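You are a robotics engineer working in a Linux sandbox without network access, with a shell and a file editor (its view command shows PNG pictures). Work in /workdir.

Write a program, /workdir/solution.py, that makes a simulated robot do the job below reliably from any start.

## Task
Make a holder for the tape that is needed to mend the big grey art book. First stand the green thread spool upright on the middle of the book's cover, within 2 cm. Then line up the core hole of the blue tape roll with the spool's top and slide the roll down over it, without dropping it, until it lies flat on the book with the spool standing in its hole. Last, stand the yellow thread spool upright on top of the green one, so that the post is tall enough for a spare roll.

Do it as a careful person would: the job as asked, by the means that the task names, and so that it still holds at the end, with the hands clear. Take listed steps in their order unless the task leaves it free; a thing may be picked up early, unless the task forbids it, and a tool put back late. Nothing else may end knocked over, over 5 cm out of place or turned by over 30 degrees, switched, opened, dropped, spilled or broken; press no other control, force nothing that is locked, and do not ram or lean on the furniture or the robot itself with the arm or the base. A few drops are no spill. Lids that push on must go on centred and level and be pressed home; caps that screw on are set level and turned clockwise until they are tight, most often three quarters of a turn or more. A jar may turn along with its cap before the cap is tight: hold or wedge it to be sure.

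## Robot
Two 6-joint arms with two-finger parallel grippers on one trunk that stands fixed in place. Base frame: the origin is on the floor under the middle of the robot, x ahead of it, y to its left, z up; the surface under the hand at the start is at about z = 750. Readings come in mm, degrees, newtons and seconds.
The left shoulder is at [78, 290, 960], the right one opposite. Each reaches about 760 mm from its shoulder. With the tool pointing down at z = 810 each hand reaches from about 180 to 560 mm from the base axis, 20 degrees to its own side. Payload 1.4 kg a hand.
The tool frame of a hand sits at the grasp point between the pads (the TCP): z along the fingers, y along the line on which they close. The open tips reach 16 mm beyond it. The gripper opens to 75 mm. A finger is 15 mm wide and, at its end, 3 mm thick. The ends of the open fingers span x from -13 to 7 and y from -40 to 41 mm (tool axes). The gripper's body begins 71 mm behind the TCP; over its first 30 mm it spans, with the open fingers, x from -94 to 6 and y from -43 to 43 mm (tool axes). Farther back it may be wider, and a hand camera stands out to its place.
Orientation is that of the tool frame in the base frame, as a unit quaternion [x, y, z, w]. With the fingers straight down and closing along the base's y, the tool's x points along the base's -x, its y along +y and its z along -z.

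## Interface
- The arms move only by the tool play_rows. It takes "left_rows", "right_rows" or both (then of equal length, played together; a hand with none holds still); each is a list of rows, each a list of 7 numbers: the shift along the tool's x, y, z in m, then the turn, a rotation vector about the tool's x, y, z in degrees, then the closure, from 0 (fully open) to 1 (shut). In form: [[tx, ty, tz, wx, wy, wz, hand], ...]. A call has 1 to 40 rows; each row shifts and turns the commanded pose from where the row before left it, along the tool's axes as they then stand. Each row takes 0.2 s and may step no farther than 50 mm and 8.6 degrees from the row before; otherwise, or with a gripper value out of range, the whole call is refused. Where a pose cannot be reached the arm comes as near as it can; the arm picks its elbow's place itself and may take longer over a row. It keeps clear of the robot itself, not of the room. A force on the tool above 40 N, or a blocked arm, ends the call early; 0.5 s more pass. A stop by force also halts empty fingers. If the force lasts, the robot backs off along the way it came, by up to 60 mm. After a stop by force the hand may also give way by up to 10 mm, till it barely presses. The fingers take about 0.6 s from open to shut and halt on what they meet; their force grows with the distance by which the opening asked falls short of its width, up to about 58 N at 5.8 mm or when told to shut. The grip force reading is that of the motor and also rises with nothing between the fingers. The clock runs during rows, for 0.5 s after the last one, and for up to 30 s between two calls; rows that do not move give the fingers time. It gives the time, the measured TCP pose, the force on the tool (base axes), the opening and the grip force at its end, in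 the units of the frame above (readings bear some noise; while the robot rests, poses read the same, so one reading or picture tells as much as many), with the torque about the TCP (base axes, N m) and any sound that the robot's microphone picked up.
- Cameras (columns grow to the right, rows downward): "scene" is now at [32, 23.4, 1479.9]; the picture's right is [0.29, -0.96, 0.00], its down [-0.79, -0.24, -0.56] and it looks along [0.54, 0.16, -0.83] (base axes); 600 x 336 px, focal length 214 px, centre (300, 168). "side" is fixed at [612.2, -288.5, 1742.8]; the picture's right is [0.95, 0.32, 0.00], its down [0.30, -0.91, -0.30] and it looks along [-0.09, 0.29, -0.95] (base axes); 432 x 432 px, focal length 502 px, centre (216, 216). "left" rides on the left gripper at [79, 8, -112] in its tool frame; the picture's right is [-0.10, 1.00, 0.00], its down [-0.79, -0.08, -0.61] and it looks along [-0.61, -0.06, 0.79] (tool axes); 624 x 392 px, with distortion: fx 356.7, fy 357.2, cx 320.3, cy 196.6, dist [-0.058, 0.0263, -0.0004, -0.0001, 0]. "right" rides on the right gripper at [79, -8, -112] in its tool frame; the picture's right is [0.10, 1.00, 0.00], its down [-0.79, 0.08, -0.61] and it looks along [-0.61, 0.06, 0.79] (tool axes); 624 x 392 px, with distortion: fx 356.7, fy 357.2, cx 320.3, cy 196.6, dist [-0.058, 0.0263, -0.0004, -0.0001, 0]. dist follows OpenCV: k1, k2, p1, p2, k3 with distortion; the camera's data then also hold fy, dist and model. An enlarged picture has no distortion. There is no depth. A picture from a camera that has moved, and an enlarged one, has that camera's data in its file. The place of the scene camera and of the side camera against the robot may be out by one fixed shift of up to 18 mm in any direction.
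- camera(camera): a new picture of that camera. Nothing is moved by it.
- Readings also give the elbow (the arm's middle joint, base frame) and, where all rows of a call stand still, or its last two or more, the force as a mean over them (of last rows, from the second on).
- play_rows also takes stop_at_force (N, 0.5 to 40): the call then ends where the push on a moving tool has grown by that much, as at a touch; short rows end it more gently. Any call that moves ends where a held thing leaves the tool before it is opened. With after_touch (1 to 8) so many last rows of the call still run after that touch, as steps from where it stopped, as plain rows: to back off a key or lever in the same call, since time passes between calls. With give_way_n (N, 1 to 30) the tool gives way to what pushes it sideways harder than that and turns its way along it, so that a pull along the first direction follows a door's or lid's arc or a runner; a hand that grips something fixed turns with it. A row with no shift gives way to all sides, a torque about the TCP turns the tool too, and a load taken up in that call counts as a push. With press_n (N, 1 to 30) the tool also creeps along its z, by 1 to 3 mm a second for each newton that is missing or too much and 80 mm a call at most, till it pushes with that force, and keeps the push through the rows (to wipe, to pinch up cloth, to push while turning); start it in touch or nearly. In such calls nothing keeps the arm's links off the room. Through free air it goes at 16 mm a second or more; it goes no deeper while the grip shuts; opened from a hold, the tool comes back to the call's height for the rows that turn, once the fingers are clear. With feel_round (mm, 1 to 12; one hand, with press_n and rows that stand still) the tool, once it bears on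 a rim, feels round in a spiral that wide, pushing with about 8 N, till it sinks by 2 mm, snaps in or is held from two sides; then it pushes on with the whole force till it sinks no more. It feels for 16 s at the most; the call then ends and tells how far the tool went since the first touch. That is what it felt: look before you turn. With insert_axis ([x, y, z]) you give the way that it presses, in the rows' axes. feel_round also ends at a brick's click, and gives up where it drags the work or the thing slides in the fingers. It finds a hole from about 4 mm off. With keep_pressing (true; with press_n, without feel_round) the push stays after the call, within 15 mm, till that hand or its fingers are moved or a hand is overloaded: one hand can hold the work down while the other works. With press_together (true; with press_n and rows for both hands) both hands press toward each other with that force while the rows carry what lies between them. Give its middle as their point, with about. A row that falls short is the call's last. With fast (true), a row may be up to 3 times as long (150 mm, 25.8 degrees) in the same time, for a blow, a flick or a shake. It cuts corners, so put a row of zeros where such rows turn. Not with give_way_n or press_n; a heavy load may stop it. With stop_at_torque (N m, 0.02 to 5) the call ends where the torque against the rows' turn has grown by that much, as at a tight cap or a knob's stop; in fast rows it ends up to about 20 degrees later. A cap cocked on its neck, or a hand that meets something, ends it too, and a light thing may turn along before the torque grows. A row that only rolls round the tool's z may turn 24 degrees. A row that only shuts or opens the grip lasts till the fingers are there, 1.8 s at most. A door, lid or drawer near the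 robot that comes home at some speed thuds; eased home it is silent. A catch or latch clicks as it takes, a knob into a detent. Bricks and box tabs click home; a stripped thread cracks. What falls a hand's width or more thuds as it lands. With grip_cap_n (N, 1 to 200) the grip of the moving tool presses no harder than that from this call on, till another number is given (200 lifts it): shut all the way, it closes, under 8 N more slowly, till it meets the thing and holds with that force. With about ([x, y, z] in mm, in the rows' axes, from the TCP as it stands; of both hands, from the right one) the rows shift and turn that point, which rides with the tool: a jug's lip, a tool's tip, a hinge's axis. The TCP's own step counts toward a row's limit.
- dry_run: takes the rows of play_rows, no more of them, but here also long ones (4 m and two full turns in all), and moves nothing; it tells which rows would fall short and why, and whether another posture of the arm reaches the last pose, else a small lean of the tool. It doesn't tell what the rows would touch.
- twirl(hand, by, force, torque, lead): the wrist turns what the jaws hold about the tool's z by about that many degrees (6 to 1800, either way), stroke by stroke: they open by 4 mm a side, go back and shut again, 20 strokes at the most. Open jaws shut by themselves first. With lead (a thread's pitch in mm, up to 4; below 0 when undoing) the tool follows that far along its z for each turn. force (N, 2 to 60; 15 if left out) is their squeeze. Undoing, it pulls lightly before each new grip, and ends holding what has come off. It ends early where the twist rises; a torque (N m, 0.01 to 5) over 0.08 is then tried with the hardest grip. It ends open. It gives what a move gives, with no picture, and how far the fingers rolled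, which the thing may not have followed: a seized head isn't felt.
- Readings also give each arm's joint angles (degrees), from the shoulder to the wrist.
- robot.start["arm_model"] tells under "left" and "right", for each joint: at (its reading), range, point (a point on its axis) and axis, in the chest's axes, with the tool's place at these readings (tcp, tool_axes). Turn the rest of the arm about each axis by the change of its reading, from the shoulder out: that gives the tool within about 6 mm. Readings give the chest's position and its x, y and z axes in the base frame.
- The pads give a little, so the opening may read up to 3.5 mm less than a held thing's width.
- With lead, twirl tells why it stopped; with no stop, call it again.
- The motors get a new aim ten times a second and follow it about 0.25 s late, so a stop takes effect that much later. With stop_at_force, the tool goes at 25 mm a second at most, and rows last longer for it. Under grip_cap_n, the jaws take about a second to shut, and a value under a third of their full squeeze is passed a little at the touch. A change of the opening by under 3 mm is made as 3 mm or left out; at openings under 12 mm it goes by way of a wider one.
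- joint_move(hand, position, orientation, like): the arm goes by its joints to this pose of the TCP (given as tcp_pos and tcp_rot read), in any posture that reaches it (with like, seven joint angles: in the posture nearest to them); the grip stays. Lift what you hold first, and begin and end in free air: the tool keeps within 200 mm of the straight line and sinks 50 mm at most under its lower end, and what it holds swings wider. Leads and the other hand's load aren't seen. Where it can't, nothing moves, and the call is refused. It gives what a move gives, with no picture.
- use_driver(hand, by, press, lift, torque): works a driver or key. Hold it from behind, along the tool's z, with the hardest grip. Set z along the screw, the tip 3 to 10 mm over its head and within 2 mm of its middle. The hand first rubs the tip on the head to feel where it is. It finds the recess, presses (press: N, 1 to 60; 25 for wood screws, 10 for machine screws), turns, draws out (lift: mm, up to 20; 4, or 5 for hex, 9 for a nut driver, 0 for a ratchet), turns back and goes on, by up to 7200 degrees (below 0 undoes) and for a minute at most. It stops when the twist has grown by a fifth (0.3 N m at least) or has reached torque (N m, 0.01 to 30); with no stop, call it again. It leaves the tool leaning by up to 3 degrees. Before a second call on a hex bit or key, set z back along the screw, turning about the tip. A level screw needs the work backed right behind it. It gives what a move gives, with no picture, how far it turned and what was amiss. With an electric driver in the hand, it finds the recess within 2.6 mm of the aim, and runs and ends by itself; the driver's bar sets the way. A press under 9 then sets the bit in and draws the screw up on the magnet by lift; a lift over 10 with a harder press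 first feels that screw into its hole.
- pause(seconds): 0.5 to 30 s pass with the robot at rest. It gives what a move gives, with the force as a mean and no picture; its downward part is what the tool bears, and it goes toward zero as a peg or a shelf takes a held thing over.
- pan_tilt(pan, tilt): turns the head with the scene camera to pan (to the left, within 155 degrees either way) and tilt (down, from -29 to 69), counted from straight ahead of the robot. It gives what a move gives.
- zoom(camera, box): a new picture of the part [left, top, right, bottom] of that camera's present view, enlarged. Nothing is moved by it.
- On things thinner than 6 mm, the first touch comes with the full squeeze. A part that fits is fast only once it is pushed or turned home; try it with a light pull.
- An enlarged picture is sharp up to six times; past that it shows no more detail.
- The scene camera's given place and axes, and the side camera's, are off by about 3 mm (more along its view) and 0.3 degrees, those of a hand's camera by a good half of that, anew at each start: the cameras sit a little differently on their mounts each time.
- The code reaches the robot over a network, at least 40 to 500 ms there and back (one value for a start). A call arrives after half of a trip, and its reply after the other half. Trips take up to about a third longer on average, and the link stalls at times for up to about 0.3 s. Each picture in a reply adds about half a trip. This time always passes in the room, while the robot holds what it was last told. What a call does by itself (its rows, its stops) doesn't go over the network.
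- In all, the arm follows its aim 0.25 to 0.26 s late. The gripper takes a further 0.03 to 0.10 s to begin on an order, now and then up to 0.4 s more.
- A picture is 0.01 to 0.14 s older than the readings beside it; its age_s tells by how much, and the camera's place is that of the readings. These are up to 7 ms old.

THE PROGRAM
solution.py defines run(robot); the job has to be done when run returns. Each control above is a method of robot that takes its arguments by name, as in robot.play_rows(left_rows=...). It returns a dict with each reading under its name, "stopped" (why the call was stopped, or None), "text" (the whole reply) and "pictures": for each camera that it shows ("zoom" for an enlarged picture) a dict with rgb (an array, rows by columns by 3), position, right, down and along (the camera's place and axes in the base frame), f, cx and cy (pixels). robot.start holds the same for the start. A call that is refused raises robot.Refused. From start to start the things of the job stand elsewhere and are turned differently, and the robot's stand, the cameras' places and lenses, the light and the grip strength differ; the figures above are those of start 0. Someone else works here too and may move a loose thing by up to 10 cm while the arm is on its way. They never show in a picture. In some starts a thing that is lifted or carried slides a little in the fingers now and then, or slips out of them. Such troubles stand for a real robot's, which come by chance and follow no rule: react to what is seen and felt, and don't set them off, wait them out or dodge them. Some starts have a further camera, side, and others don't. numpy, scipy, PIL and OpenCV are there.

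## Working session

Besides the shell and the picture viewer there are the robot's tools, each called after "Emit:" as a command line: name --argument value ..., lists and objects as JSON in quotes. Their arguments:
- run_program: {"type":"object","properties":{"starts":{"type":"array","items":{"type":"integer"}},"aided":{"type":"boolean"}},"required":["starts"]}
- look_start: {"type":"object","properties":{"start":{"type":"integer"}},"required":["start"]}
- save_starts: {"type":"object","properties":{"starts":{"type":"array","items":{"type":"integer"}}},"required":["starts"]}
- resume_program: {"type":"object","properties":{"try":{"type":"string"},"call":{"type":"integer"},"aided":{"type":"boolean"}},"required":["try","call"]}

Start 0 reads:
clock: 0.0
left_tcp_pos: [302.5, 144.5, 986.4]
left_tcp_rot: [0.001, 1.0, 0.0, 0.005]
left_force: [0.7, -0.2, 0.3]
left_ft_torque: [0.02, -0.04, -0.01]
left_grip_width: 75.1
left_finger_force: 0.0
left_joint angles: [28.6, 11.3, 0.0, 90.7, 77.5, 90.3, 28.5]
left_elbow: [122.8, 265.9, 1218.9]
right_tcp_pos: [350.3, -180.7, 960.6]
right_tcp_rot: [-0.001, 1.0, 0.004, 0.002]
right_force: [-0.1, -0.6, 0.4]
right_ft_torque: [0.0, 0.0, -0.02]
right_grip_width: 75.1
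right_finger_force: 0.1
right_joint angles: [19.5, 18.0, 0.0, 88.1, 73.6, 89.6, 19.4]
right_elbow: [156.0, -266.1, 1210.9]
chest position: [-0.0, 0.1, 960.0]
chest axes: [[1.0, -0.0004, 0.0], [0.0004, 1.0, 0.0], [0.0, 0.0, 1.0]]
head pan, tilt: [16.7, 55.7]
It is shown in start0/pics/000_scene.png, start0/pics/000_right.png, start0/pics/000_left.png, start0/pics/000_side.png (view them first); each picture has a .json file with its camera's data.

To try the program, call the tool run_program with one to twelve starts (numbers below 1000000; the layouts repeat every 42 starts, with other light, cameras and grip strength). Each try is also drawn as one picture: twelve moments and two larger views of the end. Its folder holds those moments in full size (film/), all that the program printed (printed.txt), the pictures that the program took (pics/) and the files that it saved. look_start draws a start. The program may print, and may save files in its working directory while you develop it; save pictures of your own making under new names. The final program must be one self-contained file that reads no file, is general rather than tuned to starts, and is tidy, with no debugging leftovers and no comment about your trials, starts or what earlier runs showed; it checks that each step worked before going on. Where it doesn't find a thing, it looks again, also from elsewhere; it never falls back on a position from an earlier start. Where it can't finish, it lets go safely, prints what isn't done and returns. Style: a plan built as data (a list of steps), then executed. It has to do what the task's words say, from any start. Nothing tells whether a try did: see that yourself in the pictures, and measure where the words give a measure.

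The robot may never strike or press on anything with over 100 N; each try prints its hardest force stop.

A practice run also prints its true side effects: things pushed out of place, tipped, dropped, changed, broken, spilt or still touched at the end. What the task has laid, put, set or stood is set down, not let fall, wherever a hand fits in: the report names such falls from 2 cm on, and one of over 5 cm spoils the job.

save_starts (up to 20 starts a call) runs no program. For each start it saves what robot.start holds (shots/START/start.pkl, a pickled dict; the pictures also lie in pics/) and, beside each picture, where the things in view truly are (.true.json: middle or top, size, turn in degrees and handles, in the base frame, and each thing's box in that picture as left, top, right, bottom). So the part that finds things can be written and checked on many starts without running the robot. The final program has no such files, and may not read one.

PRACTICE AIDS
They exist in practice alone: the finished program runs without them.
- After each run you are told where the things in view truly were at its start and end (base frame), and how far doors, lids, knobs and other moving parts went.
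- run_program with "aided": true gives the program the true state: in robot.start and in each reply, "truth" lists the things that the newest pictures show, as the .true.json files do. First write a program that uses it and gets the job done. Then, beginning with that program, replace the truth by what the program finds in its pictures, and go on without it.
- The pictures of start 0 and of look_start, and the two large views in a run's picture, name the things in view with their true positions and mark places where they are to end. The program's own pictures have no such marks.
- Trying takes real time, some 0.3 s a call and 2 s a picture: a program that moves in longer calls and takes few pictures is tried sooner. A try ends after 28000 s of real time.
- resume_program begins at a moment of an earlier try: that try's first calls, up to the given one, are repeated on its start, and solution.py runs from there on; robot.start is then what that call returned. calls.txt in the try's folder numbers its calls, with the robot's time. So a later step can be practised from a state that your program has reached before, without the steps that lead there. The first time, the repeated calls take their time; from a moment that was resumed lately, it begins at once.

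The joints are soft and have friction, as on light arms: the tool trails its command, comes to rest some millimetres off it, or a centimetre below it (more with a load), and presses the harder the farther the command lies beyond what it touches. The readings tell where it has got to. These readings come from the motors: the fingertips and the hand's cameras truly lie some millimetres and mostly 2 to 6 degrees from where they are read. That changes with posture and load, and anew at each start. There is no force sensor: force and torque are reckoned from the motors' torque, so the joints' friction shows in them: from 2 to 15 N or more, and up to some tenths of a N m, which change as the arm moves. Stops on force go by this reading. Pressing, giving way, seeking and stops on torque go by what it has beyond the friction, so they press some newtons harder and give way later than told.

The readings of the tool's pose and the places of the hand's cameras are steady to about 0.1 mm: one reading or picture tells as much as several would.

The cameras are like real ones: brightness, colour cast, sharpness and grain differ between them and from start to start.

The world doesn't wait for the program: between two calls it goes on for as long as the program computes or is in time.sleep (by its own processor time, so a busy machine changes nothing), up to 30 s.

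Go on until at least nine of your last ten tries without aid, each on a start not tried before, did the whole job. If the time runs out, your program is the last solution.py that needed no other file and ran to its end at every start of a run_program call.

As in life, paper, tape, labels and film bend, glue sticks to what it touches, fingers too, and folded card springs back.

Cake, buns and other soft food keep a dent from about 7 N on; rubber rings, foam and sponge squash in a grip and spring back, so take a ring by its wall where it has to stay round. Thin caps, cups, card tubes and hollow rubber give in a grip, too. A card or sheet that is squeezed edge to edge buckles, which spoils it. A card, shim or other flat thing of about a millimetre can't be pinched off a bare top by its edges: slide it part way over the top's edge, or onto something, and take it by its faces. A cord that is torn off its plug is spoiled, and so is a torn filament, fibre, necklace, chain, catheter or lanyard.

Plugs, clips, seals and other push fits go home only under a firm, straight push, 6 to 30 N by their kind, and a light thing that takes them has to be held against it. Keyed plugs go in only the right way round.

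```bash
cd /workdir && ls -laR . | head -50 && cat start0/pics/*.json && nproc && free -g && python3 -c "import numpy, scipy, cv2, PIL, sys; print(sys.version, numpy.__version__, scipy.__version__, cv2.__version__, PIL.__version__)"
```

```text
.:
total 16
drwxr-xr-x  4 agent agent 4096 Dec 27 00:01 .
drwxr-xr-x 22 root  root  4096 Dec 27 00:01 ..
drwxr-xr-x  2 agent agent 4096 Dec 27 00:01 pics
drwxr-xr-x  3 agent agent 4096 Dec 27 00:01 start0

./pics:
total 8
drwxr-xr-x 2 agent agent 4096 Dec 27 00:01 .
drwxr-xr-x 4 agent agent 4096 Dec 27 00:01 ..

./start0:
total 12
drwxr-xr-x 3 agent agent 4096 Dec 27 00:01 .
drwxr-xr-x 4 agent agent 4096 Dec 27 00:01 ..
drwxr-xr-x 2 agent agent 4096 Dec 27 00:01 pics

./start0/pics:
total 1208
drwxr-xr-x 2 agent agent   4096 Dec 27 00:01 .
drwxr-xr-x 3 agent agent   4096 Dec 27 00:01 ..
-rw-r--r-- 1 agent agent    276 Jan  1  1970 000_left.json
-rw-r--r-- 1 agent agent 324043 Jan  1  1970 000_left.png
-rw-r--r-- 1 agent agent    276 Jan  1  1970 000_right.json
-rw-r--r-- 1 agent agent 301020 Jan  1  1970 000_right.png
-rw-r--r-- 1 agent agent    193 Jan  1  1970 000_scene.json
-rw-r--r-- 1 agent agent 309719 Jan  1  1970 000_scene.png
-rw-r--r-- 1 agent agent    194 Jan  1  1970 000_side.json
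-rw-r--r-- 1 agent agent 267510 Jan  1  1970 000_side.png
{"position": [221.3, 151.6, 1097.3], "right": [0.1006, 0.9949, 0.0011], "down": [0.7796, -0.0795, 0.6212], "along": [0.6181, -0.0617, -0.7837], "f": 356.7, "cx": 320.3, "cy": 196.6, "fy": 357.2, "dist": [-0.058, 0.0263, -0.0004, -0.0001, 0], "model": "radial", "age_s": 0.023}{"position": [272.4, -190.1, 1072.9], "right": [-0.0983, 0.9951, 0.0087], "down": [0.7842, 0.0721, 0.6163], "along": [0.6126, 0.0674, -0.7875], "f": 356.7, "cx": 320.3, "cy": 196.6, "fy": 357.2, "dist": [-0.058, 0.0263, -0.0004, -0.0001, 0], "model": "radial", "age_s": 0.034}{"position": [32.0, 23.4, 1479.9], "right": [0.2876, -0.9578, 0.0], "down": [-0.7913, -0.2376, -0.5634], "along": [0.5396, 0.162, -0.8262], "f": 214.0, "cx": 300.0, "cy": 168.0, "age_s": 0.039}{"position": [612.2, -288.5, 1742.8], "right": [0.9489, 0.3156, 0.0], "down": [0.301, -0.905, -0.3007], "along": [-0.0949, 0.2854, -0.9537], "f": 502.4, "cx": 216.0, "cy": 216.0, "age_s": 0.044}2
               total        used        free      shared  buff/cache   available
Mem:               3           0           3           0           0           3
Swap:              0           0           0
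3.13.15 (main, Aug  5 2026, 12:25:43) [GCC 15.3.0] 2.3.5 1.16.1 4.12.0 12.3.0
```

View /workdir/start0/pics/000_scene.png

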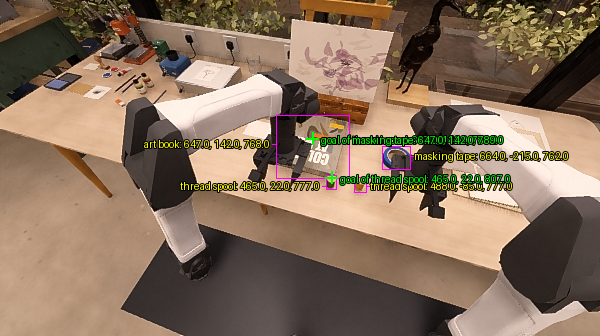

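View /workdir/start0/pics/000_right.png

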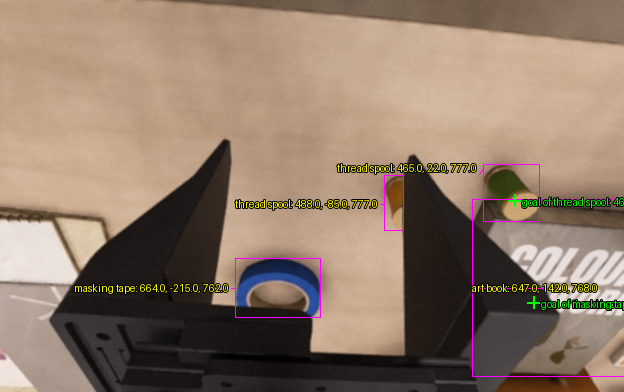

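View /workdir/start0/pics/000_left.png

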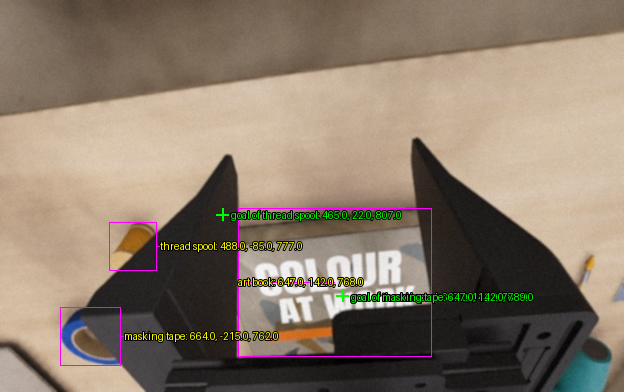

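View /workdir/start0/pics/000_side.png

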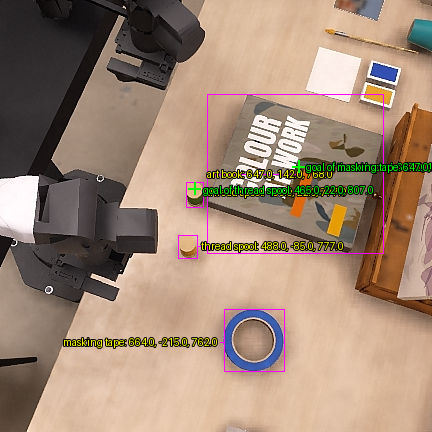

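Emit:
save_starts --starts '[0,1,2,3,4,5,6,7,8,9,10,11,12,13,14,15,16,17,18,19]'

```text
shots/0: start.pkl, pics/000_scene.true.json, pics/000_right.true.json, pics/000_left.true.json, pics/000_side.true.json
shots/1: start.pkl, pics/000_scene.true.json, pics/000_right.true.json, pics/000_left.true.json, pics/000_side.true.json
shots/2: start.pkl, pics/000_scene.true.json, pics/000_right.true.json, pics/000_left.true.json, pics/000_side.true.json
shots/3: start.pkl, pics/000_scene.true.json, pics/000_right.true.json, pics/000_left.true.json, pics/000_side.true.json
shots/4: start.pkl, pics/000_scene.true.json, pics/000_right.true.json, pics/000_left.true.json, pics/000_side.true.json
shots/5: start.pkl, pics/000_scene.true.json, pics/000_right.true.json, pics/000_left.true.json, pics/000_side.true.json
shots/6: start.pkl, pics/000_scene.true.json, pics/000_right.true.json, pics/000_left.true.json, pics/000_side.true.json
shots/7: start.pkl, pics/000_scene.true.json, pics/000_right.true.json, pics/000_left.true.json, pics/000_side.true.json
shots/8: start.pkl, pics/000_scene.true.json, pics/000_right.true.json, pics/000_left.true.json, pics/000_side.true.json
shots/9: start.pkl, pics/000_scene.true.json, pics/000_right.true.json, pics/000_left.true.json, pics/000_side.true.json
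shots/10: start.pkl, pics/000_scene.true.json, pics/000_right.true.json, pics/000_left.true.json, pics/000_side.true.json
shots/11: start.pkl, pics/000_scene.true.json, pics/000_right.true.json, pics/000_left.true.json, pics/000_side.true.json
shots/12: start.pkl, pics/000_scene.true.json, pics/000_right.true.json, pics/000_left.true.json, pics/000_side.true.json
shots/13: start.pkl, pics/000_scene.true.json, pics/000_right.true.json, pics/000_left.true.json, pics/000_side.true.json
shots/14: start.pkl, pics/000_scene.true.json, pics/000_right.true.json, pics/000_left.true.json, pics/000_side.true.json
shots/15: start.pkl, pics/000_scene.true.json, pics/000_right.true.json, pics/000_left.true.json, pics/000_side.true.json
shots/16: start.pkl, pics/000_scene.true.json, pics/000_right.true.json, pics/000_left.true.json, pics/000_side.true.json
shots/17: start.pkl, pics/000_scene.true.json, pics/000_right.true.json, pics/000_left.true.json, pics/000_side.true.json
shots/18: start.pkl, pics/000_scene.true.json, pics/000_right.true.json, pics/000_left.true.json, pics/000_side.true.json
shots/19: start.pkl, pics/000_scene.true.json, pics/000_right.true.json, pics/000_left.true.json, pics/000_side.true.json
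```

```bash
cd /workdir && ls shots/0 shots/0/pics && cat shots/0/pics/000_scene.true.json && echo && cat shots/0/pics/000_side.true.json && python3 -c "
import pickle
s=pickle.load(open('shots/0/start.pkl','rb'))
for k,v in s.items():
    if k=='pictures':
        for c,p in v.items(): print(c,{a:(b.shape if hasattr(b,'shape') else b) for a,b in p.items()})
    else: print(k,':',repr(v))
"
```

```text
shots/0:
pics
start.pkl

shots/0/pics:
000_left.json
000_left.png
000_left.true.json
000_right.json
000_right.png
000_right.true.json
000_scene.json
000_scene.png
000_scene.true.json
000_side.json
000_side.png
000_side.true.json
{"time_s": 0.0, "things": [{"name": "thread spool", "centre": [465.0, 22.0, 777.0], "size": [34.0, 34.0, 54.0], "yaw": -91.0, "tilt": 0, "foot_top_z": [750.0, 804.0], "box": [326, 175, 336, 189]}, {"name": "art book", "centre": [647.0, 142.0, 768.0], "size": [260.0, 300.0, 36.0], "yaw": 89.0, "tilt": 0, "foot_top_z": [750.0, 786.0], "box": [276, 115, 349, 178]}, {"name": "masking tape", "centre": [664.0, -215.0, 762.0], "size": [112.0, 112.0, 25.0], "yaw": -40.0, "tilt": 0, "foot_top_z": [750.0, 775.0], "box": [382, 146, 410, 169]}, {"name": "thread spool", "centre": [488.0, -85.0, 777.0], "size": [34.0, 34.0, 54.0], "yaw": 61.0, "tilt": 0, "foot_top_z": [750.0, 804.0], "box": [354, 177, 366, 192]}]}
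{"time_s": 0.0, "things": [{"name": "thread spool", "centre": [465.0, 22.0, 777.0], "size": [34.0, 34.0, 54.0], "yaw": -91.0, "tilt": 0, "foot_top_z": [750.0, 804.0], "box": [186, 182, 203, 207]}, {"name": "art book", "centre": [647.0, 142.0, 768.0], "size": [260.0, 300.0, 36.0], "yaw": 89.0, "tilt": 0, "foot_top_z": [750.0, 786.0], "box": [207, 94, 383, 253]}, {"name": "masking tape", "centre": [664.0, -215.0, 762.0], "size": [112.0, 112.0, 25.0], "yaw": -40.0, "tilt": 0, "foot_top_z": [750.0, 775.0], "box": [224, 309, 284, 371]}, {"name": "thread spool", "centre": [488.0, -85.0, 777.0], "size": [34.0, 34.0, 54.0], "yaw": 61.0, "tilt": 0, "foot_top_z": [750.0, 804.0], "box": [178, 235, 197, 258]}]}stopped : None
text : 'clock: 0.0\nleft_tcp_pos: [302.5, 144.5, 986.4]\nleft_tcp_rot: [0.001, 1.0, 0.0, 0.005]\nleft_force: [0.7, -0.2, 0.3]\nleft_ft_torque: [0.02, -0.04, -0.01]\nleft_grip_width: 75.1\nleft_finger_force: 0.0\nleft_joint angles: [28.6, 11.3, 0.0, 90.7, 77.5, 90.3, 28.5]\nleft_elbow: [122.8, 265.9, 1218.9]\nright_tcp_pos: [350.3, -180.7, 960.6]\nright_tcp_rot: [-0.001, 1.0, 0.004, 0.002]\nright_force: [-0.1, -0.6, 0.4]\nright_ft_torque: [0.0, 0.0, -0.02]\nright_grip_width: 75.1\nright_finger_force: 0.1\nright_joint angles: [19.5, 18.0, 0.0, 88.1, 73.6, 89.6, 19.4]\nright_elbow: [156.0, -266.1, 1210.9]\nchest position: [-0.0, 0.1, 960.0]\nchest axes: [[1.0, -0.0004, 0.0], [0.0004, 1.0, 0.0], [0.0, 0.0, 1.0]]\nhead pan, tilt: [16.7, 55.7]'
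clock : 0.0
left_tcp_pos : [302.5, 144.5, 986.4]
left_tcp_rot : [0.001, 1.0, 0.0, 0.005]
left_force : [0.7, -0.2, 0.3]
left_ft_torque : [0.02, -0.04, -0.01]
left_grip_width : 75.1
left_finger_force : 0.0
left_joint angles : [28.6, 11.3, 0.0, 90.7, 77.5, 90.3, 28.5]
left_elbow : [122.8, 265.9, 1218.9]
right_tcp_pos : [350.3, -180.7, 960.6]
right_tcp_rot : [-0.001, 1.0, 0.004, 0.002]
right_force : [-0.1, -0.6, 0.4]
right_ft_torque : [0.0, 0.0, -0.02]
right_grip_width : 75.1
right_finger_force : 0.1
right_joint angles : [19.5, 18.0, 0.0, 88.1, 73.6, 89.6, 19.4]
right_elbow : [156.0, -266.1, 1210.9]
chest position : [-0.0, 0.1, 960.0]
chest axes : [[1.0, -0.0004, 0.0], [0.0004, 1.0, 0.0], [0.0, 0.0, 1.0]]
head pan, tilt : [16.7, 55.7]
scene {'position': (3,), 'right': (3,), 'down': (3,), 'along': (3,), 'f': 214.0, 'cx': 300.0, 'cy': 168.0, 'age_s': 0.039, 'rgb': (336, 600, 3)}
right {'position': (3,), 'right': (3,), 'down': (3,), 'along': (3,), 'f': 356.7, 'cx': 320.3, 'cy': 196.6, 'fy': 357.2, 'dist': (5,), 'model': 'radial', 'age_s': 0.034, 'rgb': (392, 624, 3)}
left {'position': (3,), 'right': (3,), 'down': (3,), 'along': (3,), 'f': 356.7, 'cx': 320.3, 'cy': 196.6, 'fy': 357.2, 'dist': (5,), 'model': 'radial', 'age_s': 0.023, 'rgb': (392, 624, 3)}
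side {'position': (3,), 'right': (3,), 'down': (3,), 'along': (3,), 'f': 502.4, 'cx': 216.0, 'cy': 216.0, 'age_s': 0.044, 'rgb': (432, 432, 3)}
arm_model : {'left': {'at': [28.6, 11.28, 0.0, 90.66, 77.54, 90.27, 28.47], 'range': [[-148.0, 173.0], [-88.0, 118.0], [0.0, 0.0], [2.0, 175.0], [-88.0, 88.0], [2.0, 178.0], [-118.0, 118.0]], 'point': [[60.0, 300.0, -40.9], [77.5, 290.4, 0.0], [77.5, 290.4, 0.0], [122.9, 265.7, 258.9], [344.2, 145.0, 266.9], [379.5, 125.8, 193.3], [345.2, 144.7, 157.6]], 'axis': [[0.0, 0.0, -1.0], [0.4786, 0.878, 0.0], [0.0, 0.0, 0.0], [0.4786, 0.878, 0.0], [0.4786, 0.878, 0.0], [0.878, -0.4786, 0.0091], [-0.0102, 0.0003, 0.9999]], 'slides': [False, False, False, False, False, False, False], 'tcp': [302.5, 144.8, 26.2], 'tool_axes': [[-0.9999, 0.0022, -0.0102], [0.0022, 1.0, -0.0002], [0.0102, -0.0003, -0.9999]]}, 'right': {'at': [19.45, 17.99, 0.0, 88.07, 73.58, 89.57, 19.36], 'range': [[-148.0, 173.0], [-88.0, 118.0], [0.0, 0.0], [2.0, 175.0], [-88.0, 88.0], [2.0, 178.0], [-118.0, 118.0]], 'point': [[60.0, -300.0, -40.9], [78.8, -293.3, 0.0], [78.8, -293.3, 0.0], [155.7, -266.2, 251.1], [393.4, -182.2, 241.0], [431.1, -168.9, 167.2], [393.9, -181.8, 131.7]], 'axis': [[0.0, 0.0, 1.0], [-0.3331, 0.9429, 0.0], [0.0, 0.0, 0.0], [-0.3331, 0.9429, 0.0], [-0.3331, 0.9429, 0.0], [-0.9429, -0.333, -0.0063], [0.0034, 0.0092, -1.0]], 'slides': [False, False, False, False, False, False, False], 'tcp': [350.4, -180.6, 0.5], 'tool_axes': [[-1.0, -0.0017, -0.0034], [-0.0017, 1.0, 0.0092], [0.0034, 0.0092, -1.0]]}}
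```

Emit:
save_starts --starts '[20,21,22,23,24,25,26,27,28,29,30,31,32,33,34,35,36,37,38,39]'

```text
shots/20: start.pkl, pics/000_scene.true.json, pics/000_right.true.json, pics/000_left.true.json, pics/000_side.true.json
shots/21: start.pkl, pics/000_scene.true.json, pics/000_right.true.json, pics/000_left.true.json, pics/000_side.true.json
shots/22: start.pkl, pics/000_scene.true.json, pics/000_right.true.json, pics/000_left.true.json, pics/000_side.true.json
shots/23: start.pkl, pics/000_scene.true.json, pics/000_right.true.json, pics/000_left.true.json, pics/000_side.true.json
shots/24: start.pkl, pics/000_scene.true.json, pics/000_right.true.json, pics/000_left.true.json, pics/000_side.true.json
shots/25: start.pkl, pics/000_scene.true.json, pics/000_right.true.json, pics/000_left.true.json, pics/000_side.true.json
shots/26: start.pkl, pics/000_scene.true.json, pics/000_right.true.json, pics/000_left.true.json, pics/000_side.true.json
shots/27: start.pkl, pics/000_scene.true.json, pics/000_right.true.json, pics/000_left.true.json, pics/000_side.true.json
shots/28: start.pkl, pics/000_scene.true.json, pics/000_right.true.json, pics/000_left.true.json, pics/000_side.true.json
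shots/29: start.pkl, pics/000_scene.true.json, pics/000_right.true.json, pics/000_left.true.json, pics/000_side.true.json
shots/30: start.pkl, pics/000_scene.true.json, pics/000_right.true.json, pics/000_left.true.json, pics/000_side.true.json
shots/31: start.pkl, pics/000_scene.true.json, pics/000_right.true.json, pics/000_left.true.json, pics/000_side.true.json
shots/32: start.pkl, pics/000_scene.true.json, pics/000_right.true.json, pics/000_left.true.json, pics/000_side.true.json
shots/33: start.pkl, pics/000_scene.true.json, pics/000_right.true.json, pics/000_left.true.json, pics/000_side.true.json
shots/34: start.pkl, pics/000_scene.true.json, pics/000_right.true.json, pics/000_left.true.json, pics/000_side.true.json
shots/35: start.pkl, pics/000_scene.true.json, pics/000_right.true.json, pics/000_left.true.json, pics/000_side.true.json
shots/36: start.pkl, pics/000_scene.true.json, pics/000_right.true.json, pics/000_left.true.json, pics/000_side.true.json
shots/37: start.pkl, pics/000_scene.true.json, pics/000_right.true.json, pics/000_left.true.json, pics/000_side.true.json
shots/38: start.pkl, pics/000_scene.true.json, pics/000_right.true.json, pics/000_left.true.json, pics/000_side.true.json
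shots/39: start.pkl, pics/000_scene.true.json, pics/000_right.true.json, pics/000_left.true.json, pics/000_side.true.json
```

Emit:
save_starts --starts '[40,41,42,43,44,45,84,85]'

```text
shots/40: start.pkl, pics/000_scene.true.json, pics/000_right.true.json, pics/000_left.true.json, pics/000_side.true.json
shots/41: start.pkl, pics/000_scene.true.json, pics/000_right.true.json, pics/000_left.true.json, pics/000_side.true.json
shots/42: start.pkl, pics/000_scene.true.json, pics/000_right.true.json, pics/000_left.true.json, pics/000_side.true.json
shots/43: start.pkl, pics/000_scene.true.json, pics/000_right.true.json, pics/000_left.true.json, pics/000_side.true.json
shots/44: start.pkl, pics/000_scene.true.json, pics/000_right.true.json, pics/000_left.true.json, pics/000_side.true.json
shots/45: start.pkl, pics/000_scene.true.json, pics/000_right.true.json, pics/000_left.true.json, pics/000_side.true.json
shots/84: start.pkl, pics/000_scene.true.json, pics/000_right.true.json, pics/000_left.true.json, pics/000_side.true.json
shots/85: start.pkl, pics/000_scene.true.json, pics/000_right.true.json, pics/000_left.true.json, pics/000_side.true.json
```

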